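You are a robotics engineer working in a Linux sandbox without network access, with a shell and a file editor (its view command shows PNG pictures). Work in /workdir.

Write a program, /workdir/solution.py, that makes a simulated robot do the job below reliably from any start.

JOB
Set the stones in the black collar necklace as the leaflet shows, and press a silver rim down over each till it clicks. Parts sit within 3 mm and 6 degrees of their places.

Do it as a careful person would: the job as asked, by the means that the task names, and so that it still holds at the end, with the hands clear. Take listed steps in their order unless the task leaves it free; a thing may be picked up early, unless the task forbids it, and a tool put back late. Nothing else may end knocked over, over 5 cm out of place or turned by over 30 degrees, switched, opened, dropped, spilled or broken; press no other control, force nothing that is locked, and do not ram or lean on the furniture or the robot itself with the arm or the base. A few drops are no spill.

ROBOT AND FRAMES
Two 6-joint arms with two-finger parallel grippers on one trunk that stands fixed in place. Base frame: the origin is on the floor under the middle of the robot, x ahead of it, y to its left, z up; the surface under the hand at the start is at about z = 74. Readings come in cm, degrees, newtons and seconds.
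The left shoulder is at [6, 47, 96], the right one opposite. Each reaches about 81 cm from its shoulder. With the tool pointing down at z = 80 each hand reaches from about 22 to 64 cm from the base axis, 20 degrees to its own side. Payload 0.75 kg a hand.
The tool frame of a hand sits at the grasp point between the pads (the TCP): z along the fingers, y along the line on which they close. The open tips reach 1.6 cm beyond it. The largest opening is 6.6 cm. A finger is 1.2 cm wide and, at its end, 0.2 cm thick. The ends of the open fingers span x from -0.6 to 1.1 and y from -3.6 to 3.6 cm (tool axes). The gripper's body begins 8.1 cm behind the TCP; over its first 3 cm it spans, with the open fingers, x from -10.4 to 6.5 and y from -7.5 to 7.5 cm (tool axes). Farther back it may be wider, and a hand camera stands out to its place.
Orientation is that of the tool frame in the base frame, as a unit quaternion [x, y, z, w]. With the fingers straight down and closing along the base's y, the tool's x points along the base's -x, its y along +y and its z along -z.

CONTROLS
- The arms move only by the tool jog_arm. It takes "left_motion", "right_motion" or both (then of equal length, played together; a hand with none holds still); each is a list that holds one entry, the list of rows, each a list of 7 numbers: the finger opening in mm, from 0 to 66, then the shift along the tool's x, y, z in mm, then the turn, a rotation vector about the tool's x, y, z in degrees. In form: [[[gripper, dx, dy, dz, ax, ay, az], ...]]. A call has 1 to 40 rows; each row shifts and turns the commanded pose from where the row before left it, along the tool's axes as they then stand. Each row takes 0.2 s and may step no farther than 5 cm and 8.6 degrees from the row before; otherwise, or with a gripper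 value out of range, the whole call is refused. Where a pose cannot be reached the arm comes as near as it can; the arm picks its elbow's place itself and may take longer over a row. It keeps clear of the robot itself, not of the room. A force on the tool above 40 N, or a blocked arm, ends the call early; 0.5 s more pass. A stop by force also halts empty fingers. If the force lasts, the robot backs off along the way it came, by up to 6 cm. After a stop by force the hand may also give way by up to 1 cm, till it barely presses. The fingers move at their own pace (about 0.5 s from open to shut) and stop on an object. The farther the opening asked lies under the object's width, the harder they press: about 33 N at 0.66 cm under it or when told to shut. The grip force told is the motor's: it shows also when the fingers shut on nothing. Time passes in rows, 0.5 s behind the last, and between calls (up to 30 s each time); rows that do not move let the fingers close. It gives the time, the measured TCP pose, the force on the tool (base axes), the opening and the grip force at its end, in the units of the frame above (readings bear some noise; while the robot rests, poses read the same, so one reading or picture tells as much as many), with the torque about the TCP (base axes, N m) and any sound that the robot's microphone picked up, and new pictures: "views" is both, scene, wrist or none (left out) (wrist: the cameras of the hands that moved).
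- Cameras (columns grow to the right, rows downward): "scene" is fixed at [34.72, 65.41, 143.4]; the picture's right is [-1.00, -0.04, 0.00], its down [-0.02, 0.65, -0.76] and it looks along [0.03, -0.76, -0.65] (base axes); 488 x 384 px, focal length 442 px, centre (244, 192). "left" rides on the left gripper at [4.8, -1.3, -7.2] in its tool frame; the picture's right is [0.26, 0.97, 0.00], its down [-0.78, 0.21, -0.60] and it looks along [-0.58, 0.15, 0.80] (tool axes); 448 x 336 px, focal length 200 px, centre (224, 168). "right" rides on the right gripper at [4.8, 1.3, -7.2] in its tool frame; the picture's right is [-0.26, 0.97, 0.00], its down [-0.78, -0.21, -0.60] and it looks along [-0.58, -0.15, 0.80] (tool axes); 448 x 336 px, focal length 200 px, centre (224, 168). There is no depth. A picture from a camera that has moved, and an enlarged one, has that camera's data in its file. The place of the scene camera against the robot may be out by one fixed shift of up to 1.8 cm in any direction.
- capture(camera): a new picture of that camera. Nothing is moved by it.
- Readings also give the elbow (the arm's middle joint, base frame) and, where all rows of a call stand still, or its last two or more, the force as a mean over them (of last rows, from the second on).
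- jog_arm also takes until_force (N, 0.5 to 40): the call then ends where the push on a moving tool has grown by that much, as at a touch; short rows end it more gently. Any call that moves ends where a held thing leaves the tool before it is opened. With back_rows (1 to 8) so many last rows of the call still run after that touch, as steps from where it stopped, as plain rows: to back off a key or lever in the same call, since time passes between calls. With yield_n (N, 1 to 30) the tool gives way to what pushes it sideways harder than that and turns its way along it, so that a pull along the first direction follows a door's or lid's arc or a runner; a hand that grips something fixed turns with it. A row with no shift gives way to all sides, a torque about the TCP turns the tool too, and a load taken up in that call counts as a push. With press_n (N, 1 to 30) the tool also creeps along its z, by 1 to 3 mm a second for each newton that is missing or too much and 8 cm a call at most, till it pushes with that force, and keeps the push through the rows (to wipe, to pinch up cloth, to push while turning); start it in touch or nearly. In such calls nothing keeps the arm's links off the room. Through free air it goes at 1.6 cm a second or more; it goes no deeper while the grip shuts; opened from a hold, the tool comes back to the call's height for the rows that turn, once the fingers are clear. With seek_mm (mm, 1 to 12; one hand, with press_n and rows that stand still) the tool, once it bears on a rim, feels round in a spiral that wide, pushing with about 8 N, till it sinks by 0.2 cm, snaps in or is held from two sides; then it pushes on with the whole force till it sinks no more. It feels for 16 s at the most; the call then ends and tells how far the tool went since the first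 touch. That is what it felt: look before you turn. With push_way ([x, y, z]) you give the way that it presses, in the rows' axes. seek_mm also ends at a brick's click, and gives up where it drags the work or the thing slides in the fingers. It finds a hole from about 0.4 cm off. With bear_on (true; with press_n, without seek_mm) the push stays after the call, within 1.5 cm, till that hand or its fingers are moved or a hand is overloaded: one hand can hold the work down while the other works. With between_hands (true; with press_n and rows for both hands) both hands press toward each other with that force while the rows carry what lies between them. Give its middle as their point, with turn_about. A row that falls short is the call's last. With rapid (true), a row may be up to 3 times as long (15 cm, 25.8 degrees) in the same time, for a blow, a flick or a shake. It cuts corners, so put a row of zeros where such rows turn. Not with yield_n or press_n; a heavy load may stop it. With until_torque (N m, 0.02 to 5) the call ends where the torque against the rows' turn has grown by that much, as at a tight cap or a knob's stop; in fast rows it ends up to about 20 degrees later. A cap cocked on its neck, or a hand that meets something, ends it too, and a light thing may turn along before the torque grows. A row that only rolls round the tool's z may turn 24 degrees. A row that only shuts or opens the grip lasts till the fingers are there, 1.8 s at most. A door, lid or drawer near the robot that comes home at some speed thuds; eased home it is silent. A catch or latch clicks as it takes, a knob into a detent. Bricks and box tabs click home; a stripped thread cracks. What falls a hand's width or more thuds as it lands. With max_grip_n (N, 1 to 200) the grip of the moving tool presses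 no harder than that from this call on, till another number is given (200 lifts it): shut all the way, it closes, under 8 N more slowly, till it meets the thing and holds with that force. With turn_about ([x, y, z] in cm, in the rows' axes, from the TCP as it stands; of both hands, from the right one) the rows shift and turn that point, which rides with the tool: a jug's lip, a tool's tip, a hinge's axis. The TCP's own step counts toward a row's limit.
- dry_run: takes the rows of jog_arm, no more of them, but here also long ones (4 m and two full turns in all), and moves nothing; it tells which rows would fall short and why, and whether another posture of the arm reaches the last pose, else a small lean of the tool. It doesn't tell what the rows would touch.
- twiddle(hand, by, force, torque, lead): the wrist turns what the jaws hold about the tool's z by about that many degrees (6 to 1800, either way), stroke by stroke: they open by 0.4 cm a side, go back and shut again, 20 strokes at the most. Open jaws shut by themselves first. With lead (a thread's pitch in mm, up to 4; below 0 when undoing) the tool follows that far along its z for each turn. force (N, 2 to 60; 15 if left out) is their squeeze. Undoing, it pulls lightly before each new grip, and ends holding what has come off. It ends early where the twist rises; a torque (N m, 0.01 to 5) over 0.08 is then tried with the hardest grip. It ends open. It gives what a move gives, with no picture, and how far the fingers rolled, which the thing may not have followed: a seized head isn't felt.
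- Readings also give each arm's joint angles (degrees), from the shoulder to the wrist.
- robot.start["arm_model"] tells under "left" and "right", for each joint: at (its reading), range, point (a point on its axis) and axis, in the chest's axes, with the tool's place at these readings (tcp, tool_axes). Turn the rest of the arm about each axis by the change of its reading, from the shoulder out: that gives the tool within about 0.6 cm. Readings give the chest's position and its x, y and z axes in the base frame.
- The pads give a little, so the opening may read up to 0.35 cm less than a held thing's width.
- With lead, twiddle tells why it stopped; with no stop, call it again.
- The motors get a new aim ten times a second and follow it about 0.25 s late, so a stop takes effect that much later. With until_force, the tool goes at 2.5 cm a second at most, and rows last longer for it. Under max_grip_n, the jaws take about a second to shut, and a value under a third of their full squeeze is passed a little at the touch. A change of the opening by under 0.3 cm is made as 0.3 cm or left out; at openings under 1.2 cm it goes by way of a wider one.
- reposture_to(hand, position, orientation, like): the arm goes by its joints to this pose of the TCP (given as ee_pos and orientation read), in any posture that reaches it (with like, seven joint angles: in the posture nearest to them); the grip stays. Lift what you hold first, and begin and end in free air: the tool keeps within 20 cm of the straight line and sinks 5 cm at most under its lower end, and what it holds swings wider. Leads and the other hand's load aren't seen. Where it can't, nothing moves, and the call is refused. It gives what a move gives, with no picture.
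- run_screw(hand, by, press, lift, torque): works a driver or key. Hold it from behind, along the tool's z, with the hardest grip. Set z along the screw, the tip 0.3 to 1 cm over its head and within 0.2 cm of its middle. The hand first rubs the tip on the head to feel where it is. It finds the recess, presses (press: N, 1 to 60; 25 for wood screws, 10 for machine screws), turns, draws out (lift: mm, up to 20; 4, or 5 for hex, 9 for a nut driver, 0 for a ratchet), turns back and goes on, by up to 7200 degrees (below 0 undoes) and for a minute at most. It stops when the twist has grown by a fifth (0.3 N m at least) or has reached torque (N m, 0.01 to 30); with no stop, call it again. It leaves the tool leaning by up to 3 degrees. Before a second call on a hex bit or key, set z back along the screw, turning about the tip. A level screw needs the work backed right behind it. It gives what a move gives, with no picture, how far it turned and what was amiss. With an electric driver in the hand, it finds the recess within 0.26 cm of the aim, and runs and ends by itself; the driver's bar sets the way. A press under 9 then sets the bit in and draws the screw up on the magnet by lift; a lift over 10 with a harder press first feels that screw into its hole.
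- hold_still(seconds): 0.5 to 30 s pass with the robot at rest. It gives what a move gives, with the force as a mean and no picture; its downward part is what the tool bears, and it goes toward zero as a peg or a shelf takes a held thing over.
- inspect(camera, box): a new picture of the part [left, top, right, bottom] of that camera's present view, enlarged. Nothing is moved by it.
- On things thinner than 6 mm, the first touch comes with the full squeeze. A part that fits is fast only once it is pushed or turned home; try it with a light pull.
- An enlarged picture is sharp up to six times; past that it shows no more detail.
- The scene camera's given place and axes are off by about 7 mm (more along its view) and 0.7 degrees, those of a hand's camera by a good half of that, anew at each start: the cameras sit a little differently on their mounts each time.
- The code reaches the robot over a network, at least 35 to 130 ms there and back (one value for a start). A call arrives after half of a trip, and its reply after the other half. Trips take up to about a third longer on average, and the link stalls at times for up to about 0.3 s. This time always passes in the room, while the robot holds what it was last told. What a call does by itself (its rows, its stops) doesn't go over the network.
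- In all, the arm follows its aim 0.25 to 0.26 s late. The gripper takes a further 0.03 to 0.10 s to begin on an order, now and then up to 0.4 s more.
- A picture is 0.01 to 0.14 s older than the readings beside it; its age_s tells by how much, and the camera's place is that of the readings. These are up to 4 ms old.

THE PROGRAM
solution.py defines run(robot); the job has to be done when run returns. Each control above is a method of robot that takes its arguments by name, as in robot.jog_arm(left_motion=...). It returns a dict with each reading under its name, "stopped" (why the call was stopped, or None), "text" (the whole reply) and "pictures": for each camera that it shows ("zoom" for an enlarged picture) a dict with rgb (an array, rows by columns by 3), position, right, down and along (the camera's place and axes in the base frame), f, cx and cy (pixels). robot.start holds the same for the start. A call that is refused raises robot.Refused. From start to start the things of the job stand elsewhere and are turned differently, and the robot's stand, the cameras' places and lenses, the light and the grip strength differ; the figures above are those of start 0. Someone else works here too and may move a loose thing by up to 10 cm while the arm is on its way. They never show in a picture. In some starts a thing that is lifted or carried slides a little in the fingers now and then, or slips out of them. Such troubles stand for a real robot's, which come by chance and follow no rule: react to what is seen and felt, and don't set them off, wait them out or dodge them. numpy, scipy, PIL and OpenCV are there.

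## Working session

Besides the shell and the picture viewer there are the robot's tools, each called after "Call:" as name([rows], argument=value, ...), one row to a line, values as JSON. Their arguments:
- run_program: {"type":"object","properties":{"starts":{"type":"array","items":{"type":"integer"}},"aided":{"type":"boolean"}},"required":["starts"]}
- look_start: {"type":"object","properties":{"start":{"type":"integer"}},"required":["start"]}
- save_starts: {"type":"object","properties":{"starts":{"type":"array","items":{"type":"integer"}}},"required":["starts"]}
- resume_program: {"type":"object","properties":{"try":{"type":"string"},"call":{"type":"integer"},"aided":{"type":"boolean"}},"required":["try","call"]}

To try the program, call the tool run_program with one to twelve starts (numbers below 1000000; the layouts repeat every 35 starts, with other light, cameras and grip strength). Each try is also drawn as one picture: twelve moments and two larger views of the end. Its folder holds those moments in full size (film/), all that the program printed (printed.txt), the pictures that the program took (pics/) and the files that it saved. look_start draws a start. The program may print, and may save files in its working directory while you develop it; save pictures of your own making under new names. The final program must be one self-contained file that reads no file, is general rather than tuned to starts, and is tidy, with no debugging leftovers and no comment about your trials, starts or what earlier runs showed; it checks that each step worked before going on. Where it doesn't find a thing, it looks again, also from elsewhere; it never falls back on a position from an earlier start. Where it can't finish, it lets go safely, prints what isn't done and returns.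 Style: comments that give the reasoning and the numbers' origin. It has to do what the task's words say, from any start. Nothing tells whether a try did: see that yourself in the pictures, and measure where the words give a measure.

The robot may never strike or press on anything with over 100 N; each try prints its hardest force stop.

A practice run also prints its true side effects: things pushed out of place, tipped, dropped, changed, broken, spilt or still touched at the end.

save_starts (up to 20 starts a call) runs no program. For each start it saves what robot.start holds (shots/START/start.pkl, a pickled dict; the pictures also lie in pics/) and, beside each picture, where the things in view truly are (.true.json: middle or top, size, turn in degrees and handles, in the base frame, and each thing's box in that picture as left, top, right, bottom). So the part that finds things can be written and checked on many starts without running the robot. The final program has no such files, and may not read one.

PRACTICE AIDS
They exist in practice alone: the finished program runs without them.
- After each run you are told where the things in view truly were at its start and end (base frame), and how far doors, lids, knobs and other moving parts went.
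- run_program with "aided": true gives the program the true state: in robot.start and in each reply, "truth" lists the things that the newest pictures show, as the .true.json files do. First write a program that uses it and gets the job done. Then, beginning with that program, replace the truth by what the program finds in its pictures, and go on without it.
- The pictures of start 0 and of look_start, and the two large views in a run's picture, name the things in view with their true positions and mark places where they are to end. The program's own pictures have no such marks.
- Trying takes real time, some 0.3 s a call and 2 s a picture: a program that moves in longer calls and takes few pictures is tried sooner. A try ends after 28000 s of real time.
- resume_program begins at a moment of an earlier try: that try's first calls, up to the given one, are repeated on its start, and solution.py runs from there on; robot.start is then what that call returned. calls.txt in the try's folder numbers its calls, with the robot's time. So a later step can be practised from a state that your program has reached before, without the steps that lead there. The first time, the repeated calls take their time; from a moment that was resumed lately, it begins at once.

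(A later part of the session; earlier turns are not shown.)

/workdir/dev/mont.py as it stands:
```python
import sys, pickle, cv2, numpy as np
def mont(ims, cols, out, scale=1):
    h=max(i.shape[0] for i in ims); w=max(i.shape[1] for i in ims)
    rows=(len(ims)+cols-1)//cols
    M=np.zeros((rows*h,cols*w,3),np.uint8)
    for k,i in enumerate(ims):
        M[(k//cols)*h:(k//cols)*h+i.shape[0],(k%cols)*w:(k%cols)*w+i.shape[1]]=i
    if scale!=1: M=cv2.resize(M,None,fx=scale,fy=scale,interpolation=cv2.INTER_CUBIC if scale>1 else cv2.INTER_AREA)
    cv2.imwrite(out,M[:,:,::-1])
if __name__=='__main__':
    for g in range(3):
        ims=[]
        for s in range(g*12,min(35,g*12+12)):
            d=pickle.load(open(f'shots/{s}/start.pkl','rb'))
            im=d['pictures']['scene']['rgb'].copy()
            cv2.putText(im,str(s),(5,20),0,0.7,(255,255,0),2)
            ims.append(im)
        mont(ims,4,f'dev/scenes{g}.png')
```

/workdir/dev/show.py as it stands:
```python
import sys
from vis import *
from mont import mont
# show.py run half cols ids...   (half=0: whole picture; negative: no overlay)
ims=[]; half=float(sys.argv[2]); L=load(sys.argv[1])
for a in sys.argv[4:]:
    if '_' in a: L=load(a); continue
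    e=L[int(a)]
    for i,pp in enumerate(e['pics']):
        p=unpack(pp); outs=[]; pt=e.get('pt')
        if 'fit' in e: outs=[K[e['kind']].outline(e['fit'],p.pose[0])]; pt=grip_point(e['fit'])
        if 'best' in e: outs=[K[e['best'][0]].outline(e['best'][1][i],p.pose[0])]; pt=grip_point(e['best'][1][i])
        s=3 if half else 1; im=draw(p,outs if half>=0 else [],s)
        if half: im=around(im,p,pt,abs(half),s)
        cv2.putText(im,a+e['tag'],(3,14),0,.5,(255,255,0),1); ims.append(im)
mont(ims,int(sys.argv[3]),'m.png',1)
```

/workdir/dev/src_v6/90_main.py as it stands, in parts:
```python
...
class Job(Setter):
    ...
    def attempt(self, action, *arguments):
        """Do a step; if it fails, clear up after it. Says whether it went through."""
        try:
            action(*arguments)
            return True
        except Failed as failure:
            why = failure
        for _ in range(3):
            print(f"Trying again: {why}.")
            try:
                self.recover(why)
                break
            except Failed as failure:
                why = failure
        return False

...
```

Call:
run_program(starts=[118,127,100,101,102,103,104,105,106,107,108,109], aided=true)

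```text
start 118: the program ran to its end; ended at 1029 s after 698 calls; force stops 0; side effects: none; picture: runs/039_start118/film.png
truly, at the start (base frame, cm): large purple stone middle [52.4, 36.0, 74.7], turned 110.0 degrees; medium teal stone middle [26.0, 28.9, 74.6], turned 49.0 degrees; medium teal stone middle [47.7, -8.5, 75.7], turned -78.0 degrees; small red stone middle [63.5, 25.4, 75.7], turned -80.0 degrees; small red stone middle [48.7, 41.8, 74.6], turned -118.0 degrees; tiny blue stone middle [42.6, -13.1, 75.6], turned -53.0 degrees; tiny blue stone middle [36.3, 19.3, 74.5], turned 152.0 degrees; large silver rim middle [36.7, 0.2, 74.4], turned -18.0 degrees; medium silver rim middle [61.2, -22.9, 75.5], turned 118.0 degrees; medium silver rim middle [59.0, -8.5, 75.5], turned -90.0 degrees; small silver rim middle [35.5, -12.9, 74.4], turned -51.0 degrees; small silver rim middle [43.8, -19.0, 75.5], turned 26.0 degrees; tiny silver rim middle [55.8, -27.3, 74.4], turned -143.0 degrees; tiny silver rim middle [59.4, -13.9, 75.5], turned 77.0 degrees; medium yellow stone middle [46.0, 23.8, 75.7], turned -90.0 degrees; small green stone middle [59.0, 29.1, 75.7], turned -90.0 degrees
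truly, at the end (base frame, cm): large purple stone middle [49.1, 5.0, 76.2], turned -145.0 degrees; medium teal stone middle [50.0, 8.6, 76.1], turned -160.0 degrees; medium teal stone middle [50.0, 1.5, 76.1], turned -15.0 degrees; small red stone middle [52.1, -1.2, 76.1], turned -117.0 degrees; small red stone middle [52.1, 11.2, 76.1], turned 107.0 degrees; tiny blue stone middle [54.8, -2.6, 76.0], turned 83.0 degrees; tiny blue stone middle [54.9, 12.6, 76.0], turned 63.0 degrees; large silver rim middle [49.1, 5.1, 75.9], turned 73.0 degrees; medium silver rim middle [50.0, 1.5, 75.9], turned -149.0 degrees; medium silver rim middle [50.0, 8.6, 75.9], turned -32.0 degrees; small silver rim middle [52.1, 11.2, 75.9], turned -157.0 degrees; small silver rim middle [52.1, -1.1, 75.9], turned -173.0 degrees; tiny silver rim middle [54.8, -2.6, 75.9], turned -62.0 degrees; tiny silver rim middle [54.9, 12.6, 75.9], turned -12.0 degrees; black collar necklace middle [55.2, 5.0, 75.5], turned -90.0 degrees; collar stone board middle [53.5, 5.0, 74.8], turned -90.0 degrees

start 127: the program ran to its end; ended at 1058 s after 704 calls; force stops 0; side effects: none; picture: runs/039_start127/film.png
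truly, at the start (base frame, cm): large purple stone middle [38.4, 20.6, 74.7], turned 143.0 degrees; medium teal stone middle [47.5, 31.9, 74.6], turned -22.0 degrees; medium teal stone middle [62.6, 20.1, 75.7], turned -78.0 degrees; small red stone middle [33.0, 6.6, 74.6], turned -157.0 degrees; small red stone middle [53.7, 24.8, 75.7], turned -23.0 degrees; tiny blue stone middle [41.9, 30.2, 74.5], turned 34.0 degrees; tiny blue stone middle [38.5, 13.7, 74.5], turned 18.0 degrees; large silver rim middle [41.6, -28.8, 75.0], turned 171.0 degrees; medium silver rim middle [34.1, -7.3, 74.4], turned -29.0 degrees; medium silver rim middle [53.2, -23.5, 75.5], turned 77.0 degrees; small silver rim middle [62.3, -26.7, 75.5], turned -141.0 degrees; small silver rim middle [58.2, -13.5, 75.5], turned 145.0 degrees; tiny silver rim middle [38.3, -19.4, 74.4], turned -122.0 degrees; tiny silver rim middle [48.7, -32.5, 74.4], turned 29.0 degrees; black collar necklace middle [55.2, 0.0, 75.5], turned -90.0 degrees; medium yellow stone middle [46.0, 18.8, 75.7], turned -90.0 degrees
truly, at the end (base frame, cm): large purple stone middle [49.1, 0.0, 76.2], turned -112.0 degrees; medium teal stone middle [50.0, 3.6, 76.1], turned 61.0 degrees; medium teal stone middle [50.0, -3.6, 76.1], turned -93.0 degrees; small red stone middle [52.1, -6.2, 76.1], turned -179.0 degrees; small red stone middle [52.2, 6.2, 76.1], turned -149.0 degrees; tiny blue stone middle [54.9, 7.6, 76.0], turned 153.0 degrees; tiny blue stone middle [54.9, -7.6, 76.0], turned -21.0 degrees; large silver rim middle [49.1, 0.0, 75.9], turned -6.0 degrees; medium silver rim middle [50.0, 3.6, 75.9], turned -22.0 degrees; medium silver rim middle [50.0, -3.6, 75.9], turned 41.0 degrees; small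 silver rim middle [52.1, -6.2, 75.9], turned -110.0 degrees; small silver rim middle [52.1, 6.2, 75.9], turned 115.0 degrees; tiny silver rim middle [54.9, 7.6, 75.9], turned -48.0 degrees; tiny silver rim middle [54.9, -7.6, 75.9], turned -116.0 degrees; black collar necklace middle [55.2, 0.0, 75.5], turned -90.0 degrees; collar stone board middle [53.5, 0.0, 74.8], turned -90.0 degrees

start 100: the program ran to its end; ended at 1069 s after 701 calls; force stops 1, the hardest at 40 N; side effects: none; picture: runs/039_start100/film.png
truly, at the start (base frame, cm): large purple stone middle [52.5, 35.6, 74.7], turned -118.0 degrees; medium teal stone middle [60.3, 20.8, 75.7], turned -84.0 degrees; medium teal stone middle [43.3, 13.4, 74.6], turned 174.0 degrees; small red stone middle [60.1, 31.1, 75.7], turned -124.0 degrees; small red stone middle [68.6, 24.9, 75.7], turned 20.0 degrees; tiny blue stone middle [35.1, 13.6, 74.5], turned -143.0 degrees; tiny blue stone middle [44.0, 19.3, 74.5], turned -79.0 degrees; large silver rim middle [63.7, -13.6, 75.5], turned -71.0 degrees; medium silver rim middle [45.9, -14.7, 75.2], turned -101.0 degrees; small silver rim middle [46.0, -5.5, 75.2], turned -150.0 degrees; small silver rim middle [51.7, 18.6, 75.5], turned -162.0 degrees; tiny silver rim middle [42.6, 0.6, 74.4], turned -18.0 degrees; tiny silver rim middle [60.5, -32.7, 74.4], turned -13.0 degrees; black collar necklace middle [60.2, 5.0, 75.5], turned -90.0 degrees; collar stone board middle [58.5, 5.0, 74.8], turned -90.0 degrees; medium yellow stone middle [51.0, 23.8, 75.7], turned -90.0 degrees
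truly, at the end (base frame, cm): large purple stone middle [54.2, 5.4, 76.2], turned -35.0 degrees; medium teal stone middle [55.2, 8.9, 76.1], turned -103.0 degrees; medium teal stone middle [54.9, 1.7, 76.1], turned 87.0 degrees; small red stone middle [57.4, 11.4, 76.1], turned -94.0 degrees; small red stone middle [56.9, -0.9, 76.1], turned 36.0 degrees; tiny blue stone middle [59.5, -2.5, 76.0], turned -170.0 degrees; tiny blue stone middle [60.2, 12.7, 76.0], turned 75.0 degrees; large silver rim middle [54.2, 5.3, 75.9], turned -27.0 degrees; medium silver rim middle [54.9, 1.7, 75.9], turned 161.0 degrees; medium silver rim middle [55.2, 8.9, 75.9], turned -35.0 degrees; small silver rim middle [56.9, -1.0, 75.9], turned 68.0 degrees; small silver rim middle [57.4, 11.4, 75.9], turned 53.0 degrees; tiny silver rim middle [60.2, 12.7, 75.9], turned -7.0 degrees; tiny silver rim middle [59.6, -2.5, 75.9], turned 43.0 degrees; black collar necklace middle [60.2, 5.1, 75.5], turned -92.0 degrees; collar stone board middle [58.5, 5.0, 74.8], turned -90.0 degrees

start 101: the program ran to its end; ended at 1045 s after 735 calls; force stops 0; side effects: none; picture: runs/039_start101/film.png
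truly, at the start (base frame, cm): large purple stone middle [47.1, 23.4, 75.8], turned -27.0 degrees; medium teal stone middle [27.1, 13.9, 74.6], turned 131.0 degrees; medium teal stone middle [28.7, 25.8, 74.6], turned -121.0 degrees; small red stone middle [35.8, -2.4, 75.1], turned -107.0 degrees; small red stone middle [27.7, -8.8, 74.6], turned 96.0 degrees; tiny blue stone middle [59.1, -12.2, 75.6], turned -165.0 degrees; tiny blue stone middle [44.4, 35.4, 74.5], turned -38.0 degrees; large silver rim middle [27.8, -27.7, 74.4], turned -153.0 degrees; medium silver rim middle [51.1, -38.6, 74.4], turned 147.0 degrees; medium silver rim middle [58.9, 13.5, 75.5], turned 161.0 degrees; small silver rim middle [30.7, -13.3, 74.4], turned 73.0 degrees; small silver rim middle [50.2, -31.7, 74.4], turned 17.0 degrees; tiny silver rim middle [43.4, -30.4, 74.4], turned 47.0 degrees; tiny silver rim middle [37.3, -17.9, 75.5], turned -114.0 degrees; medium yellow stone middle [41.0, 18.8, 75.7], turned -90.0 degrees; black collar necklace middle [50.2, 0.0, 75.5], turned -90.0 degrees
truly, at the end (base frame, cm): large purple stone middle [44.2, 0.0, 76.2], turned -172.0 degrees; medium teal stone middle [45.0, -3.5, 76.1], turned 4.0 degrees; medium teal stone middle [45.1, 3.6, 76.1], turned 117.0 degrees; small red stone middle [47.1, 6.2, 76.1], turned 80.0 degrees; small red stone middle [47.1, -6.2, 76.1], turned -93.0 degrees; tiny blue stone middle [49.9, -7.6, 76.0], turned -157.0 degrees; tiny blue stone middle [49.9, 7.6, 76.0], turned -163.0 degrees; large silver rim middle [44.2, 0.0, 75.9], turned 34.0 degrees; medium silver rim middle [45.0, -3.6, 75.9], turned -21.0 degrees; medium silver rim middle [45.0, 3.6, 75.9], turned 82.0 degrees; small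 silver rim middle [47.2, 6.2, 75.9], turned -152.0 degrees; small silver rim middle [47.1, -6.2, 75.9], turned -14.0 degrees; tiny silver rim middle [49.9, 7.6, 75.9], turned 52.0 degrees; tiny silver rim middle [49.9, -7.6, 75.9], turned 1.0 degrees; black collar necklace middle [50.2, 0.0, 75.5], turned -90.0 degrees; collar stone board middle [48.5, 0.0, 74.8], turned -90.0 degrees

start 102: the program ran to its end; ended at 1046 s after 608 calls; force stops 0; side effects: none; picture: runs/039_start102/film.png
truly, at the start (base frame, cm): large purple stone middle [38.7, 3.0, 75.8], turned 20.0 degrees; medium teal stone middle [29.2, -26.8, 74.6], turned 121.0 degrees; medium teal stone middle [58.6, 12.4, 75.7], turned 57.0 degrees; small red stone middle [47.4, 22.4, 74.6], turned -29.0 degrees; small red stone middle [34.9, 18.9, 74.6], turned -4.0 degrees; tiny blue stone middle [27.6, -19.6, 74.5], turned -140.0 degrees; tiny blue stone middle [40.3, 14.9, 75.6], turned 123.0 degrees; large silver rim middle [36.6, -32.6, 75.5], turned 177.0 degrees; medium silver rim middle [54.6, -29.9, 75.5], turned 141.0 degrees; medium silver rim middle [54.6, -34.9, 75.5], turned -179.0 degrees; small silver rim middle [43.4, -29.2, 75.5], turned 147.0 degrees; small silver rim middle [59.2, -22.3, 75.5], turned 137.0 degrees; tiny silver rim middle [48.7, -45.4, 74.4], turned -106.0 degrees; tiny silver rim middle [37.5, -15.3, 75.5], turned -71.0 degrees; medium yellow stone middle [41.0, 8.8, 75.7], turned -90.0 degrees; black collar necklace middle [50.2, -10.0, 75.5], turned -90.0 degrees
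truly, at the end (base frame, cm): large purple stone middle [44.1, -10.0, 76.2], turned 72.0 degrees; medium teal stone middle [45.0, -13.6, 76.1], turned 1.0 degrees; medium teal stone middle [50.3, 9.3, 75.7], turned 6.0 degrees; small red stone middle [47.4, 22.4, 74.6], turned -29.0 degrees; small red stone middle [34.9, 18.9, 74.6], turned -4.0 degrees; tiny blue stone middle [27.6, -19.6, 74.5], turned -140.0 degrees; tiny blue stone middle [40.3, 14.9, 75.6], turned 123.0 degrees; large silver rim middle [36.6, -32.6, 75.5], turned 177.0 degrees; medium silver rim middle [54.6, -29.9, 75.5], turned 141.0 degrees; medium silver rim middle [54.6, -34.9, 75.5], turned -179.0 degrees; small silver rim middle [43.4, -29.2, 75.5], turned 147.0 degrees; small silver rim middle [59.2, -22.3, 75.5], turned 137.0 degrees; tiny silver rim middle [48.7, -45.4, 74.4], turned -106.0 degrees; tiny silver rim middle [37.5, -15.3, 75.5], turned -71.0 degrees; medium yellow stone middle [41.0, 8.8, 75.7], turned -90.0 degrees; small green stone middle [54.0, 14.1, 75.7], turned -90.0 degrees
abort

start 103: the program ran to its end; ended at 1135 s after 741 calls; force stops 0; side effects: none; picture: runs/039_start103/film.png
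truly, at the start (base frame, cm): large purple stone middle [45.0, 17.8, 75.8], turned -180.0 degrees; medium teal stone middle [54.2, 17.5, 75.7], turned -100.0 degrees; medium teal stone middle [34.0, 10.6, 74.6], turned -87.0 degrees; small red stone middle [50.3, 38.3, 74.6], turned -82.0 degrees; small red stone middle [36.9, 2.0, 75.7], turned -113.0 degrees; tiny blue stone middle [58.6, 18.5, 75.6], turned 33.0 degrees; tiny blue stone middle [46.8, 35.3, 74.5], turned -82.0 degrees; large silver rim middle [56.1, -20.9, 75.5], turned -159.0 degrees; medium silver rim middle [30.5, -4.7, 74.4], turned 139.0 degrees; medium silver rim middle [39.3, -20.8, 75.5], turned 178.0 degrees; small silver rim middle [42.9, -12.8, 75.5], turned 169.0 degrees; small silver rim middle [31.9, 16.6, 74.4], turned 61.0 degrees; tiny silver rim middle [54.0, -30.2, 74.4], turned 167.0 degrees; tiny silver rim middle [28.2, -11.5, 74.4], turned 87.0 degrees; medium yellow stone middle [41.0, 23.8, 75.7], turned -90.0 degrees; black collar necklace middle [50.2, 5.0, 75.5], turned -90.0 degrees
truly, at the end (base frame, cm): large purple stone middle [44.1, 4.6, 76.2], turned 19.0 degrees; medium teal stone middle [44.8, 8.2, 76.1], turned -166.0 degrees; medium teal stone middle [45.1, 1.1, 76.1], turned -49.0 degrees; small red stone middle [46.8, 10.9, 76.1], turned 145.0 degrees; small red stone middle [47.4, -1.4, 76.1], turned -179.0 degrees; tiny blue stone middle [50.2, -2.7, 76.0], turned 66.0 degrees; tiny blue stone middle [49.5, 12.5, 76.0], turned 128.0 degrees; large silver rim middle [44.1, 4.7, 75.9], turned -145.0 degrees; medium silver rim middle [45.1, 1.1, 75.9], turned 60.0 degrees; medium silver rim middle [44.8, 8.3, 75.9], turned -86.0 degrees; small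 silver rim middle [47.4, -1.4, 75.9], turned 97.0 degrees; small silver rim middle [46.8, 11.0, 75.9], turned -147.0 degrees; tiny silver rim middle [50.2, -2.7, 75.9], turned -92.0 degrees; tiny silver rim middle [49.5, 12.5, 75.9], turned 178.0 degrees; black collar necklace middle [50.2, 4.9, 75.5], turned -88.0 degrees; collar stone board middle [48.5, 5.0, 74.8], turned -90.0 degrees

start 104: the program ran to its end; ended at 1687 s after 1012 calls; force stops 0; side effects: none; picture: runs/039_start104/film.png
truly, at the start (base frame, cm): large purple stone middle [43.6, 35.3, 74.7], turned 63.0 degrees; medium teal stone middle [49.9, -6.8, 75.7], turned 36.0 degrees; medium teal stone middle [52.5, 37.3, 74.6], turned 129.0 degrees; small red stone middle [31.7, 23.5, 74.6], turned -122.0 degrees; small red stone middle [38.6, 25.3, 74.6], turned 42.0 degrees; tiny blue stone middle [47.8, -11.2, 75.6], turned -76.0 degrees; tiny blue stone middle [44.7, 11.2, 75.6], turned -44.0 degrees; large silver rim middle [54.9, -24.0, 75.1], turned 67.0 degrees; medium silver rim middle [60.4, -21.8, 75.5], turned 12.0 degrees; medium silver rim middle [40.9, -17.7, 75.2], turned 77.0 degrees; small silver rim middle [51.2, -14.9, 75.5], turned 6.0 degrees; small silver rim middle [32.9, -2.3, 74.4], turned 123.0 degrees; tiny silver rim middle [60.3, -8.6, 75.5], turned -55.0 degrees; tiny silver rim middle [48.6, -23.8, 75.1], turned 78.0 degrees; medium yellow stone middle [46.0, 23.8, 75.7], turned -90.0 degrees; small green stone middle [59.0, 29.1, 75.7], turned -90.0 degrees
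truly, at the end (base frame, cm): large purple stone middle [49.2, 5.1, 76.2], turned -98.0 degrees; medium teal stone middle [50.0, 1.5, 76.1], turned 38.0 degrees; medium teal stone middle [50.1, 8.7, 76.1], turned 15.0 degrees; small red stone middle [52.2, 11.2, 76.1], turned 164.0 degrees; tiny blue stone middle [54.8, -2.6, 76.0], turned -22.0 degrees; tiny blue stone middle [55.0, 12.6, 76.0], turned -146.0 degrees; large silver rim middle [49.2, 5.1, 75.9], turned -127.0 degrees; medium silver rim middle [50.0, 1.5, 75.9], turned 63.0 degrees; medium silver rim middle [50.1, 8.6, 75.9], turned -72.0 degrees; small silver rim middle [51.2, -14.9, 75.5], turned 6.0 degrees; small silver rim middle [52.2, 11.2, 75.9], turned -148.0 degrees; tiny silver rim middle [55.0, 12.6, 75.9], turned -155.0 degrees; tiny silver rim middle [54.8, -2.6, 75.9], turned -173.0 degrees; black collar necklace middle [55.2, 5.0, 75.5], turned -91.0 degrees; collar stone board middle [53.5, 5.0, 74.8], turned -90.0 degrees; medium yellow stone middle [46.0, 23.8, 75.7], turned -90.0 degrees
Not done: 1 x small red stone.
Not done: 1 x small rim.

start 105: the program ran to its end; ended at 1054 s after 696 calls; force stops 0; side effects: none; picture: runs/039_start105/film.png
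truly, at the start (base frame, cm): large purple stone middle [42.0, 20.6, 74.7], turned 83.0 degrees; medium teal stone middle [32.9, 2.9, 74.6], turned -73.0 degrees; medium teal stone middle [64.9, -24.2, 75.7], turned 17.0 degrees; small red stone middle [47.4, 26.3, 74.6], turned -172.0 degrees; small red stone middle [40.7, -22.1, 75.0], turned 139.0 degrees; tiny blue stone middle [52.6, 25.5, 74.5], turned 6.0 degrees; tiny blue stone middle [29.8, 8.6, 74.5], turned 100.0 degrees; large silver rim middle [40.3, -34.5, 75.1], turned -95.0 degrees; medium silver rim middle [41.1, -28.0, 75.3], turned -100.0 degrees; medium silver rim middle [59.1, -35.3, 75.5], turned -142.0 degrees; small silver rim middle [59.9, -42.8, 74.4], turned -79.0 degrees; small silver rim middle [40.9, -2.7, 75.2], turned 159.0 degrees; tiny silver rim middle [46.4, -34.1, 75.5], turned -32.0 degrees; tiny silver rim middle [32.4, -37.8, 74.4], turned -161.0 degrees; medium yellow stone middle [46.0, 8.8, 75.7], turned -90.0 degrees; small green stone middle [59.0, 14.1, 75.7], turned -90.0 degrees
truly, at the end (base frame, cm): large purple stone middle [49.2, -9.9, 76.2], turned 112.0 degrees; medium teal stone middle [50.1, -6.4, 76.1], turned -96.0 degrees; medium teal stone middle [50.0, -13.5, 76.1], turned 153.0 degrees; small red stone middle [52.3, -3.8, 76.1], turned 127.0 degrees; small red stone middle [52.1, -16.1, 76.1], turned -26.0 degrees; tiny blue stone middle [55.0, -2.4, 76.0], turned -111.0 degrees; tiny blue stone middle [54.8, -17.6, 76.0], turned 59.0 degrees; large silver rim middle [49.2, -9.9, 75.9], turned 85.0 degrees; medium silver rim middle [50.1, -6.3, 75.9], turned 144.0 degrees; medium silver rim middle [50.0, -13.5, 75.9], turned 117.0 degrees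; small silver rim middle [52.0, -16.1, 75.9], turned -49.0 degrees; small silver rim middle [52.2, -3.8, 75.9], turned 52.0 degrees; tiny silver rim middle [55.0, -2.4, 75.9], turned -150.0 degrees; tiny silver rim middle [54.8, -17.6, 75.9], turned 34.0 degrees; black collar necklace middle [55.2, -10.0, 75.5], turned -91.0 degrees; collar stone board middle [53.5, -10.0, 74.8], turned -90.0 degrees

start 106: the program ran to its end; ended at 1186 s after 764 calls; force stops 0; side effects: none; picture: runs/039_start106/film.png
truly, at the start (base frame, cm): large purple stone middle [43.9, 20.9, 74.7], turned 19.0 degrees; medium teal stone middle [40.8, -5.1, 75.2], turned -27.0 degrees; medium teal stone middle [55.9, 19.8, 74.6], turned -113.0 degrees; small red stone middle [41.7, 4.3, 75.7], turned -115.0 degrees; small red stone middle [40.4, -14.5, 75.0], turned -90.0 degrees; tiny blue stone middle [43.2, 26.0, 74.5], turned -178.0 degrees; tiny blue stone middle [35.0, 8.0, 74.5], turned -102.0 degrees; large silver rim middle [35.7, -33.1, 74.4], turned 173.0 degrees; medium silver rim middle [60.5, -34.7, 75.5], turned 19.0 degrees; medium silver rim middle [59.7, 3.5, 75.5], turned -170.0 degrees; small silver rim middle [47.2, -46.2, 74.4], turned -58.0 degrees; small silver rim middle [48.9, -38.7, 75.1], turned -14.0 degrees; tiny silver rim middle [64.2, -25.1, 75.5], turned 12.0 degrees; tiny silver rim middle [44.7, -25.3, 75.5], turned -17.0 degrees; medium yellow stone middle [46.0, 8.8, 75.7], turned -90.0 degrees; black collar necklace middle [55.2, -10.0, 75.5], turned -90.0 degrees
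truly, at the end (base frame, cm): large purple stone middle [49.2, -10.1, 76.2], turned -145.0 degrees; medium teal stone middle [50.0, -13.6, 76.1], turned 118.0 degrees; medium teal stone middle [50.0, -6.5, 76.1], turned -53.0 degrees; small red stone middle [52.1, -3.9, 76.1], turned -122.0 degrees; small red stone middle [52.2, -16.2, 76.1], turned 23.0 degrees; tiny blue stone middle [54.8, -2.4, 76.0], turned -41.0 degrees; tiny blue stone middle [54.9, -17.6, 76.0], turned 167.0 degrees; large silver rim middle [49.2, -10.1, 75.9], turned -83.0 degrees; medium silver rim middle [50.0, -13.6, 75.9], turned 131.0 degrees; medium silver rim middle [50.0, -6.5, 75.9], turned -121.0 degrees; small silver rim middle [52.2, -16.2, 75.9], turned -9.0 degrees; small silver rim middle [52.1, -3.9, 75.9], turned 96.0 degrees; tiny silver rim middle [54.8, -2.4, 75.9], turned 82.0 degrees; tiny silver rim middle [54.9, -17.6, 75.9], turned -169.0 degrees; black collar necklace middle [55.2, -10.0, 75.5], turned -90.0 degrees; collar stone board middle [53.5, -10.0, 74.8], turned -90.0 degrees

start 107: the program ran to its end; ended at 1302 s after 884 calls; force stops 0; side effects: none; picture: runs/039_start107/film.png
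truly, at the start (base frame, cm): large purple stone middle [54.3, 24.0, 75.8], turned -14.0 degrees; medium teal stone middle [48.5, 30.5, 74.6], turned 127.0 degrees; medium teal stone middle [40.8, 18.8, 75.2], turned -20.0 degrees; small red stone middle [43.9, 6.3, 75.7], turned 59.0 degrees; small red stone middle [55.9, 33.9, 74.6], turned -75.0 degrees; tiny blue stone middle [39.5, 26.9, 74.5], turned 83.0 degrees; tiny blue stone middle [60.1, 20.5, 75.6], turned 20.0 degrees; large silver rim middle [35.0, -6.2, 74.4], turned 138.0 degrees; medium silver rim middle [60.5, -25.9, 75.5], turned -30.0 degrees; medium silver rim middle [62.3, -16.0, 75.5], turned -36.0 degrees; small silver rim middle [42.5, -0.2, 75.5], turned 180.0 degrees; small silver rim middle [37.3, 9.9, 74.4], turned -67.0 degrees; tiny silver rim middle [57.6, 12.4, 75.5], turned 36.0 degrees; tiny silver rim middle [46.9, -21.5, 75.5], turned -84.0 degrees; black collar necklace middle [55.2, 0.0, 75.5], turned -90.0 degrees; medium yellow stone middle [46.0, 18.8, 75.7], turned -90.0 degrees
truly, at the end (base frame, cm): large purple stone middle [49.2, 0.0, 76.2], turned -164.0 degrees; medium teal stone middle [50.0, 3.6, 76.1], turned 158.0 degrees; medium teal stone middle [50.0, -3.6, 76.1], turned 145.0 degrees; small red stone middle [52.2, -6.2, 76.1], turned 7.0 degrees; small red stone middle [52.1, 6.2, 76.1], turned 115.0 degrees; tiny blue stone middle [54.9, 7.6, 76.0], turned -19.0 degrees; tiny blue stone middle [54.9, -7.6, 76.0], turned 165.0 degrees; large silver rim middle [49.1, 0.0, 75.9], turned 159.0 degrees; medium silver rim middle [50.0, -3.6, 75.9], turned 11.0 degrees; medium silver rim middle [50.0, 3.6, 75.9], turned 21.0 degrees; small silver rim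 middle [52.1, -6.2, 75.9], turned 163.0 degrees; small silver rim middle [52.1, 6.2, 75.9], turned 137.0 degrees; tiny silver rim middle [54.8, 7.6, 75.9], turned 102.0 degrees; tiny silver rim middle [54.9, -7.6, 75.9], turned 148.0 degrees; black collar necklace middle [55.2, 0.0, 75.5], turned -90.0 degrees; collar stone board middle [53.5, 0.0, 74.8], turned -90.0 degrees

start 108: the program ran to its end; ended at 940 s after 699 calls; force stops 0; side effects: none; picture: runs/039_start108/film.png
truly, at the start (base frame, cm): large purple stone middle [48.9, 35.4, 74.7], turned 73.0 degrees; medium teal stone middle [48.0, 27.2, 75.7], turned -150.0 degrees; medium teal stone middle [45.2, -8.7, 75.7], turned -51.0 degrees; small red stone middle [28.5, 16.3, 74.6], turned 59.0 degrees; small red stone middle [59.3, 31.4, 75.7], turned 151.0 degrees; tiny blue stone middle [30.7, -5.3, 74.5], turned -86.0 degrees; tiny blue stone middle [35.7, 2.2, 74.9], turned -16.0 degrees; large silver rim middle [30.5, 9.5, 74.4], turned -89.0 degrees; medium silver rim middle [53.4, -18.0, 75.5], turned 29.0 degrees; medium silver rim middle [40.8, -13.1, 75.5], turned -94.0 degrees; small silver rim middle [40.9, -23.9, 75.1], turned 145.0 degrees; small silver rim middle [34.3, 21.6, 74.4], turned -40.0 degrees; tiny silver rim middle [32.9, -12.4, 74.4], turned 7.0 degrees; tiny silver rim middle [35.9, -20.3, 75.1], turned 48.0 degrees; medium yellow stone middle [41.0, 23.8, 75.7], turned -90.0 degrees; small green stone middle [54.0, 29.1, 75.7], turned -90.0 degrees
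truly, at the end (base frame, cm): large purple stone middle [44.2, 5.1, 76.2], turned -49.0 degrees; medium teal stone middle [45.1, 8.7, 76.1], turned 138.0 degrees; medium teal stone middle [44.9, 1.6, 76.1], turned 10.0 degrees; small red stone middle [47.0, -1.1, 76.1], turned -79.0 degrees; small red stone middle [47.3, 11.2, 76.1], turned 127.0 degrees; tiny blue stone middle [49.7, -2.6, 76.0], turned 154.0 degrees; tiny blue stone middle [50.1, 12.6, 76.0], turned -150.0 degrees; large silver rim middle [44.2, 5.2, 75.9], turned 177.0 degrees; medium silver rim middle [45.0, 1.5, 75.9], turned 162.0 degrees; medium silver rim middle [45.1, 8.7, 75.9], turned 37.0 degrees; small silver rim middle [47.0, -1.1, 75.9], turned -57.0 degrees; small silver rim middle [47.3, 11.3, 75.9], turned 54.0 degrees; tiny silver rim middle [50.1, 12.6, 75.9], turned 139.0 degrees; tiny silver rim middle [49.7, -2.6, 75.9], turned -60.0 degrees; black collar necklace middle [50.3, 5.0, 75.5], turned -91.0 degrees; collar stone board middle [48.5, 5.0, 74.8], turned -90.0 degrees

start 109: the program ran to its end; ended at 1146 s after 747 calls; force stops 0; side effects: none; picture: runs/039_start109/film.png
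truly, at the start (base frame, cm): large purple stone middle [37.7, 11.7, 75.8], turned 2.0 degrees; medium teal stone middle [53.6, 18.2, 75.7], turned 140.0 degrees; medium teal stone middle [41.5, 32.9, 75.7], turned -166.0 degrees; small red stone middle [57.2, 24.1, 75.7], turned 20.0 degrees; small red stone middle [52.8, 25.3, 75.7], turned 158.0 degrees; tiny blue stone middle [50.7, 36.7, 74.5], turned 112.0 degrees; tiny blue stone middle [29.7, 22.6, 74.5], turned -63.0 degrees; large silver rim middle [58.9, 18.0, 75.5], turned 156.0 degrees; medium silver rim middle [42.5, -23.9, 75.1], turned 0.0 degrees; medium silver rim middle [27.3, -6.9, 74.4], turned -98.0 degrees; small silver rim middle [33.2, -13.5, 74.4], turned 49.0 degrees; small silver rim middle [58.0, -12.6, 75.5], turned 48.0 degrees; tiny silver rim middle [52.1, -10.4, 75.5], turned -155.0 degrees; tiny silver rim middle [54.8, -24.5, 74.4], turned -13.0 degrees; medium yellow stone middle [41.0, 23.8, 75.7], turned -90.0 degrees; small green stone middle [54.0, 29.1, 75.7], turned -90.0 degrees
truly, at the end (base frame, cm): large purple stone middle [44.1, 4.7, 76.2], turned 109.0 degrees; medium teal stone middle [45.1, 1.2, 76.1], turned -179.0 degrees; medium teal stone middle [44.8, 8.3, 76.1], turned 24.0 degrees; small red stone middle [47.3, -1.4, 76.1], turned 59.0 degrees; small red stone middle [46.9, 11.0, 76.1], turned 131.0 degrees; tiny blue stone middle [49.6, 12.5, 76.0], turned -52.0 degrees; tiny blue stone middle [50.1, -2.7, 76.0], turned -171.0 degrees; large silver rim middle [44.1, 4.7, 75.9], turned 84.0 degrees; medium silver rim middle [45.1, 1.2, 75.9], turned 166.0 degrees; medium silver rim middle [44.9, 8.3, 75.9], turned 51.0 degrees; small silver rim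 middle [47.3, -1.3, 75.9], turned 7.0 degrees; small silver rim middle [46.9, 11.0, 75.9], turned 9.0 degrees; tiny silver rim middle [49.6, 12.5, 75.9], turned 38.0 degrees; tiny silver rim middle [50.1, -2.7, 75.9], turned -89.0 degrees; black collar necklace middle [50.2, 4.9, 75.5], turned -88.0 degrees; collar stone board middle [48.5, 5.0, 74.8], turned -90.0 degrees
```

```bash
cd /workdir/dev; cat > chk.py <<'E'
E
rm chk.py; for s in 100 101 103 105 106 107 108 109 118 127; do d=../runs/039_start$s; echo "== $s"; grep -E "!!|HALT|SITS False|NOWAY|examined (False|True False)|tips False|Error|FRAMED" $d/out.txt | sed 's/Trying again: //' | cut -c1-120; done; echo; echo == 102; awk '$1>=200' ../runs/039_start102/out.txt | grep -v -E "STEP|identify|recognised" | cut -c1-150 | head -40
```

```text
== 100
 644   HALT stopped in row 5 (right hand): the force on the tool passed its limit at 40 N (the reading [-4.3 -4.1  4.4] 
== 101
 117 examined False False large purple stone [47.7 23.2 75.8] T0 
 324   SITS False small red stone <small [47.2, -6.2, 76.1] T0>
== 103
 695 examined True False small rim [ 39.7 -21.1  75.4] T0 <medium [39.3, -20.8, 75.5] T0>
 703 examined True False large rim [ 42.8 -23.5  75.1] T56 
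 846 examined True False small rim [ 43.4 -13.1  75.4] T0 <small [42.9, -12.8, 75.5] T0>
== 105
 165 !! the large purple stone isn't where it was.
 170 examined False False large purple stone [42.8 20.3 74.6] T0 
 356 !! MAKE ROOM small red stone [ 41.2 -22.4  75.1] T50
 363 examined True False large rim [ 42.9 -25.9  75.1] T59 
 370 !! there is no way to take the small red stone.
 706 !! MAKE ROOM medium rim [ 41.7 -28.3  75.1] T44
 712 examined False False large rim [ 43.  -25.8  75.1] T59 
== 106
 770 !! the medium rim isn't where it was.
 794 examined False False medium rim [60.2  3.2 75.5] T0 
== 107
 174   SITS False large purple stone <large [49.1, 0.0, 76.2] T0>
 772 examined True False large rim [ 61.1 -25.5  75.3] T0 <medium [60.5, -25.9, 75.5] T0>
 786 examined False False medium rim [62.9 27.5 76.4] T110 
 920   SITS False small rim <small [52.3, -6.0, 76.2] T8>
 921   SITS False small rim <small [52.3, -6.0, 76.2] T8>
 921 !! the small rim doesn't sit right.
1232   SITS False tiny rim <tiny [54.8, -7.3, 76.2] T9>
1234   SITS False tiny rim <tiny [54.8, -7.3, 76.2] T9>
1234 !! the tiny rim doesn't sit right.
== 108
 240 !! the small red stone isn't where it was.
 287 examined False False small red stone [29.  16.4 74.5] T0 
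 929    NOT FRAMED
 929   SITS False tiny rim <tiny [49.7, -2.6, 75.9] T0>
== 109
 164   SITS False large purple stone 
1141    NOT FRAMED
1141   SITS False tiny rim <tiny [49.6, 12.5, 75.9] T0>
== 118
== 127
 152   SITS False large purple stone <large [49.1, 0.0, 76.2] T0>

== 102
 211 examined True True medium teal stone [59.  12.6 76. ] T0 <medium [58.6, 12.4, 75.7] T0>
 211 PLAN medium teal stone [59.  12.6 76. ] T0 cup 27 left cost 2.7 slant 30 lean 30 pad [-0.   0.   1.4] open 3.4
 217   refit take #32 0.81/13.9 [-0.04 -0.34  0.89] 0.6
 219   refit take #33 0.80/11.6 [0.03 0.06 0.02] 0.0
 224 !! Trying again: what the fingers hold isn't as wide as the medium teal stone.
 239 examined True True medium teal stone [58.5 12.2 76. ] T0 <medium [58.6, 12.4, 75.7] T0>
 239 PLAN medium teal stone [58.5 12.2 76. ] T0 cup 27 left cost 3.3 slant 30 lean 30 pad [-0.   0.   1.4] open 3.4
 244   refit take #35 0.45/13.3 [ 0.18 -0.05  0.42] 0.1
 245   refit take #36 0.85/11.7 [0.13 0.06 0.68] 0.1
 251 !! Trying again: what the fingers hold isn't as wide as the medium teal stone.
 264 examined True False medium teal stone [58.6 12.7 76.5] T42 <medium [58.6, 12.4, 75.7] T0>
 270 examined True False medium teal stone [58.9 12.9 76. ] T0 <medium [58.6, 12.4, 75.7] T0>
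 276 examined False False medium teal stone [58.8 12.8 76.5] T42 <medium [58.6, 12.4, 75.7] T0>
 282 survey [58.75 12.81 76.53] 13 smred 35,18 T179 m6; tiblu 40,14 T173 m3; meyel 41,9 T178 m6; smred 48,21 T174 m4; tiblu 28,-20 T174 m3; tirim 38,-
 288   NOWAY left [ 28.73  48.61  56.15  13.84  55.25 -39.47] [ 46.42  53.72  52.56 -38.74  65.65  82.48] head 3.18 4.55 leaflet 9.5 off [-0.39  0.3  
 288   NOWAY left [ 28.73  48.61  56.15  13.84  55.25 -39.47] [ 44.87  47.06  65.56 -39.51  52.8   75.23] head 3.18 4.55 leaflet 9.5 off [-0.39  0.3  
 288   NOWAY left [ 28.73  48.61  56.15  13.84  55.25 -39.47] [ 42.6   49.24  58.4  -30.09  57.69  65.64] head 3.18 4.84 leaflet 9.5 off [-0.39  0.3  
 288   NOWAY left [ 28.73  48.61  56.15  13.84  55.25 -39.47] [ 43.97  55.44  46.34 -30.99  69.13  75.08] head 3.18 4.84 leaflet 9.5 off [-0.39  0.3  
 288   NOWAY left [ 28.73  48.61  56.15  13.84  55.25 -39.47] [ 48.78  53.14  57.14 -46.75  63.88  90.2 ] head 3.18 4.19 leaflet 9.5 off [-0.39  0.3  
 288   NOWAY left [ 28.73  48.61  56.15  13.84  55.25 -39.47] [ 47.1   46.02  71.21 -50.02  49.99  86.07] head 3.18 4.19 leaflet 9.5 off [-0.39  0.3  
 288   NOWAY left [ 28.73  48.61  56.15  13.84  55.25 -39.47] [ 49.85  48.96  55.24 -38.42  69.31  83.96] head 3.18 7.86 leaflet 9.5 off [-0.39  0.3  
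 288   NOWAY left [ 28.73  48.61  56.15  13.84  55.25 -39.47] [ 45.43  42.92  63.12 -30.24  60.4   67.5 ] head 3.18 8.36 leaflet 9.5 off [-0.39  0.3  
 288   NOWAY left [ 28.73  48.61  56.15  13.84  55.25 -39.47] [ 48.18  40.86  70.56 -39.48  55.65  77.3 ] head 3.18 7.86 leaflet 9.5 off [-0.39  0.3  
 288   NOWAY left [ 28.73  48.61  56.15  13.84  55.25 -39.47] [ 46.95  50.5   48.8  -30.91  72.74  76.48] head 3.18 8.5 leaflet 9.5 off [-0.39  0.3  -
 292 examined True True medium teal stone [58.9 12.7 76. ] T0 <medium [58.6, 12.4, 75.7] T0>
 292 PLAN medium teal stone [58.9 12.7 76. ] T0 cup 27 left cost 2.7 slant 30 lean 30 pad [-0.   0.   1.4] open 3.4
 300   refit take #42 0.80/13.8 [ 0.15 -0.42  0.87] 0.9
 302   refit take #43 0.79/11.6 [-0.    0.04  0.05] 0.1
 307 !! Trying again: what the fingers hold isn't as wide as the medium teal stone.
 324 examined True False medium teal stone [58.6 12.2 76.5] T34 <medium [58.6, 12.4, 75.7] T0>
 329   NOWAY left [ 46.63  51.9   54.93 -38.57  65.29  83.09] [ 28.96  46.8   60.06  14.12  53.78 -39.72] head 5.07 3.96 leaflet 9.5 off [-0.39  0.3  
 334 examined True True medium teal stone [58.8 12.7 76. ] T0 <medium [58.6, 12.4, 75.7] T0>
 334 PLAN medium teal stone [58.8 12.7 76. ] T0 cup 27 left cost 3.4 slant 30 lean 30 pad [-0.   0.   1.4] open 3.4
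 340   refit take #46 0.80/13.8 [ 0.18 -0.35  0.84] 1.0
 341   refit take #47 0.79/11.6 [0.03 0.04 0.01] 0.1
 347 !! Trying again: what the fingers hold isn't as wide as the medium teal stone.
 361 examined True False medium teal stone [58.8 12.7 75.5] T29 <medium [58.6, 12.4, 75.7] T0>
 366 examined True True medium teal stone [58.6 12.8 76. ] T0 <medium [58.6, 12.4, 75.7] T0>
 366 PLAN medium teal stone [58.6 12.8 76. ] T0 cup 27 left cost 4.0 slant 27 lean 27 pad [-0.   0.   1.4] open 3.4
 372   refit take #50 0.44/13.8 [-0.1  -0.86 -0.32] 0.2
```

```bash
cd /workdir/dev; awk '$1<=211' ../runs/039_start102/out.txt | grep -E "ready|survey|mount|collar #|identify|took|lifted|over|!!" | cut -c1-210 | tail -22; awk '$1>=372' ../runs/039_start102/out.txt | grep -E "!!|PLAN|ABORT|took" | cut -c1-130 | head -30;  python3 show.py 039_start102 3.5 4 31 32 33 35 36 42 43
```

```text
   5 mount failed left
   8 mount failed left
  12 mount failed left
  82 ready [52.01 -9.73 75.43] [-0.4  0.3 -0.2  1.2 -0.5  1.2] [-0.2 -0.7  0.2  0.9  0.3 -1.8]
 124 survey [52.01 -9.73 75.43] 46 smred 35,18 T179 m6; tiblu 40,14 T173 m3; meyel 41,9 T178 m6; smred 48,21 T174 m4; lapur 39,2 T147 m4; metea 29,-27 T10 m8; tiblu 28,-20 T174 m3; tirim 38,-16 T15 m8; smrim 43
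 133  identify #11 large  T0 m12.6 | large  T180 m10.5 | large  T17 m0.2 0.69/18.8 0.79/18.3
 147   took w -0.16 off pad [-0.27  0.    0.01] tipgap 0.38
 150   lifted #15 0.88/10.9 0.88/11.0 0.01 1 tipgap 0.37
 153    over #16 0.82/10.9 0.85/11.3 0.04 3 collar 0.94/38.4 [0.34 0.26 4.09]
 155    over #17 0.87/10.9 0.88/11.4 0.05 2 collar 0.89/43.1 [0.11 0.09 2.04]
 157    over #18 0.88/10.9 0.89/11.1 0.03 1 collar 0.90/47.2 [0.18 0.02 0.7 ]
 158    over #19 0.90/10.9 0.91/10.9 0.03 2 collar 0.88/45.9 [ 0.01 -0.05  0.74]
 168  identify #21 medium T0 m14.1 | medium T179 m11.2 | medium T141 m0.8 0.86/15.3 0.87/15.3
 181   took w -0.14 off pad [-0.03  0.    0.03] tipgap 0.29
 185   lifted #25 0.84/9.5 0.80/9.5 0.01 1 tipgap 0.28
 189    over #26 0.82/9.5 0.87/9.4 0.04 2 collar 0.89/43.9 [0.27 0.07 3.61]
 191    over #27 0.81/9.5 0.87/9.5 0.05 2 collar 0.88/41.8 [0.16 0.01 1.7 ]
 193    over #28 0.86/9.4 0.88/9.3 0.04 2 collar 0.85/42.9 [-0.11 -0.11  0.51]
 194    over #29 0.84/9.3 0.86/9.4 0.05 2 collar 0.85/42.3 [-0.    0.    0.85]
 211  identify #31 medium T1 m5.5 | medium T140 m1.3 | medium T34 m1.2 0.37/15.9 0.78/15.8
 379 !! Trying again: what the fingers hold isn't as wide as the medium teal stone.
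 400 PLAN medium teal stone [58.4 12.9 76.3] T16 cup 27 left cost 8.5 slant -24 lean -40 pad [0.68 0.   1.4 ] open 3.4
 402 !! Trying again: the medium teal stone isn't where it was.
 572 PLAN medium teal stone [50.7  9.4 76. ] T0 cup 27 left cost 16.9 slant 39 lean 39 pad [-0.   0.   1.4] open 3.4
 584 !! Trying again: what the fingers hold isn't as wide as the medium teal stone.
 594 PLAN medium teal stone [50.7  9.5 76. ] T179 cup 27 left cost 35.2 slant -141 lean 38 pad [0.12 0.   1.18] open 3.4
 607 !! Trying again: what the fingers hold isn't as wide as the medium teal stone.
 633 PLAN medium teal stone [51.1  9.1 76. ] T0 cup 27 left cost 17.5 slant 39 lean 39 pad [-0.   0.   1.4] open 3.4
 642 !! Trying again: what the fingers hold isn't as wide as the medium teal stone.
 653 PLAN medium teal stone [50.4  9.6 76. ] T0 cup 27 left cost 17.6 slant -15 lean -15 pad [0.64 0.   1.4 ] open 3.4
 666 !! Trying again: what the fingers hold isn't as wide as the medium teal stone.
 832 !! MAKE ROOM medium teal stone [50.6  9.6 76. ] T0
 838 !! Trying again: there is no way to take the medium teal stone.
 847 !! MAKE ROOM medium teal stone [50.5  9.6 76. ] T0
 847 !! Trying again: there is no way to take the medium teal stone.
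 854 !! MAKE ROOM medium teal stone [50.5  9.5 76. ] T0
 854 !! Trying again: there is no way to take the medium teal stone.
 862 !! MAKE ROOM medium teal stone [50.5  9.6 76. ] T0
 862 !! Trying again: there is no way to take the medium teal stone.
1028 PLAN small red stone [34.8 19.1 74.9] T0 cup -51.45 left cost 18.0 slant -12 lean -12 pad [0.68 0.   1.38] open 3.1
1042 !! Trying again: the small red stone isn't where it was.
1046 ABORT
```

View /workdir/dev/m.png

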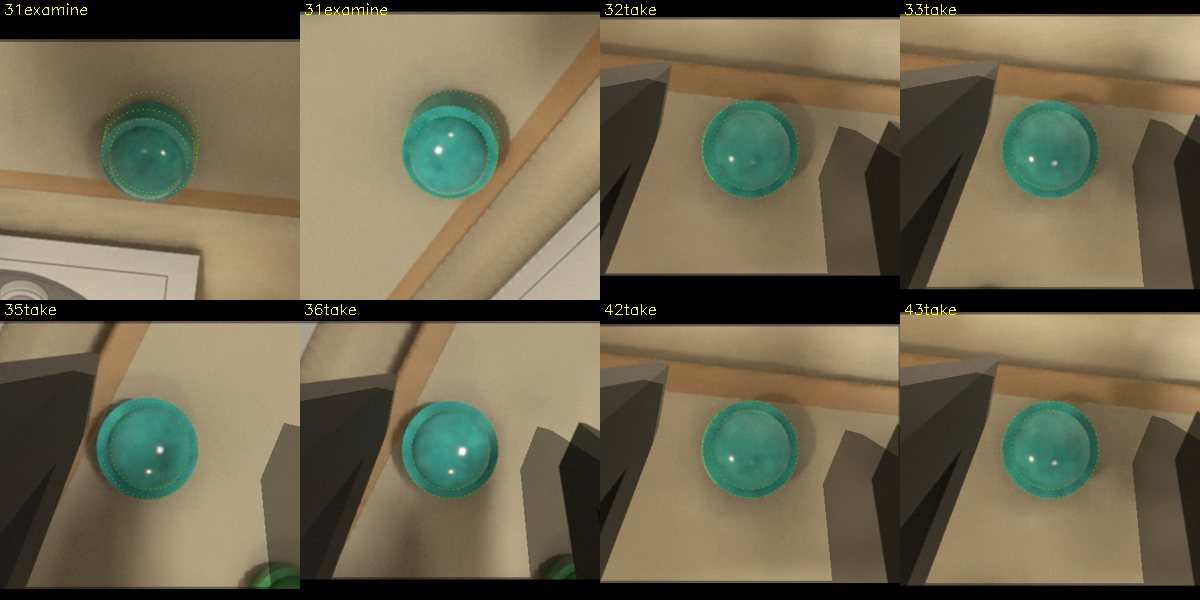

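```bash
cd /workdir/dev; ls ../runs/039_start102/pics | head -14; head -16 ../runs/039_start102/calls.txt; cat ../runs/039_start102/pics/$(ls ../runs/039_start102/pics | grep zoom.json | head -1); echo; grep -c "mount failed" ../runs/0[23]*/out.txt | grep -v ":0"; ls ../shots | wc -l; python3 - <<'E'
import cv2,glob,numpy as np
fs=sorted(glob.glob('../runs/039_start102/pics/*zoom*.png'))[:4]
cv2.imwrite('m.png',np.hstack([cv2.resize(cv2.imread(f),(336,252)) for f in fs]))
E
```

```text
000_left.json
000_left.png
000_right.json
000_right.png
000_scene.json
000_scene.png
005_zoom.json
005_zoom.png
008_zoom.json
008_zoom.png
012_zoom.json
012_zoom.png
017_zoom.json
017_zoom.png
1 2.2 s reposture_to
2 3.7 s reposture_to
3 5.1 s jog_arm
4 5.1 s inspect
5 6.9 s jog_arm
6 8.3 s jog_arm
7 8.3 s inspect
8 10.1 s jog_arm
9 11.5 s jog_arm
10 11.5 s inspect
11 13.3 s jog_arm
12 15.9 s jog_arm
13 17.2 s jog_arm
14 17.3 s inspect
15 22.1 s jog_arm
16 22.1 s inspect
{"position": [23.16, 40.74, 103.89], "right": [-0.2575, 0.9662, 0.0094], "down": [0.7859, 0.2037, 0.5839], "along": [0.5622, 0.1578, -0.8118], "f": 467.9, "cx": 232.2, "cy": 226.3, "age_s": 0.021}
../runs/029_start62/out.txt:1
../runs/039_start102/out.txt:3
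../runs/039_start109/out.txt:1
35
```

View /workdir/dev/m.png

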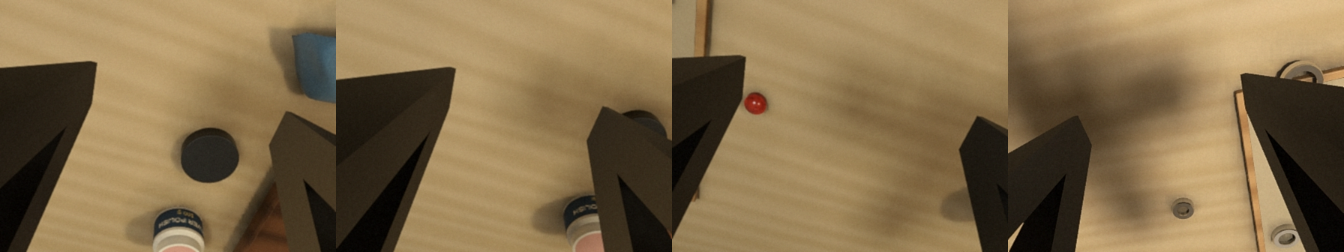

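Call:
save_starts(starts=[102,109,62,104,100,101,103,105,106,107,108])

```text
shots/102: start.pkl, pics/000_scene.true.json, pics/000_right.true.json, pics/000_left.true.json
shots/109: start.pkl, pics/000_scene.true.json, pics/000_right.true.json, pics/000_left.true.json
shots/62: start.pkl, pics/000_scene.true.json, pics/000_right.true.json, pics/000_left.true.json
shots/104: start.pkl, pics/000_scene.true.json, pics/000_right.true.json, pics/000_left.true.json
shots/100: start.pkl, pics/000_scene.true.json, pics/000_right.true.json, pics/000_left.true.json
shots/101: start.pkl, pics/000_scene.true.json, pics/000_right.true.json, pics/000_left.true.json
shots/103: start.pkl, pics/000_scene.true.json, pics/000_right.true.json, pics/000_left.true.json
shots/105: start.pkl, pics/000_scene.true.json, pics/000_right.true.json, pics/000_left.true.json
shots/106: start.pkl, pics/000_scene.true.json, pics/000_right.true.json, pics/000_left.true.json
shots/107: start.pkl, pics/000_scene.true.json, pics/000_right.true.json, pics/000_left.true.json
shots/108: start.pkl, pics/000_scene.true.json, pics/000_right.true.json, pics/000_left.true.json
```

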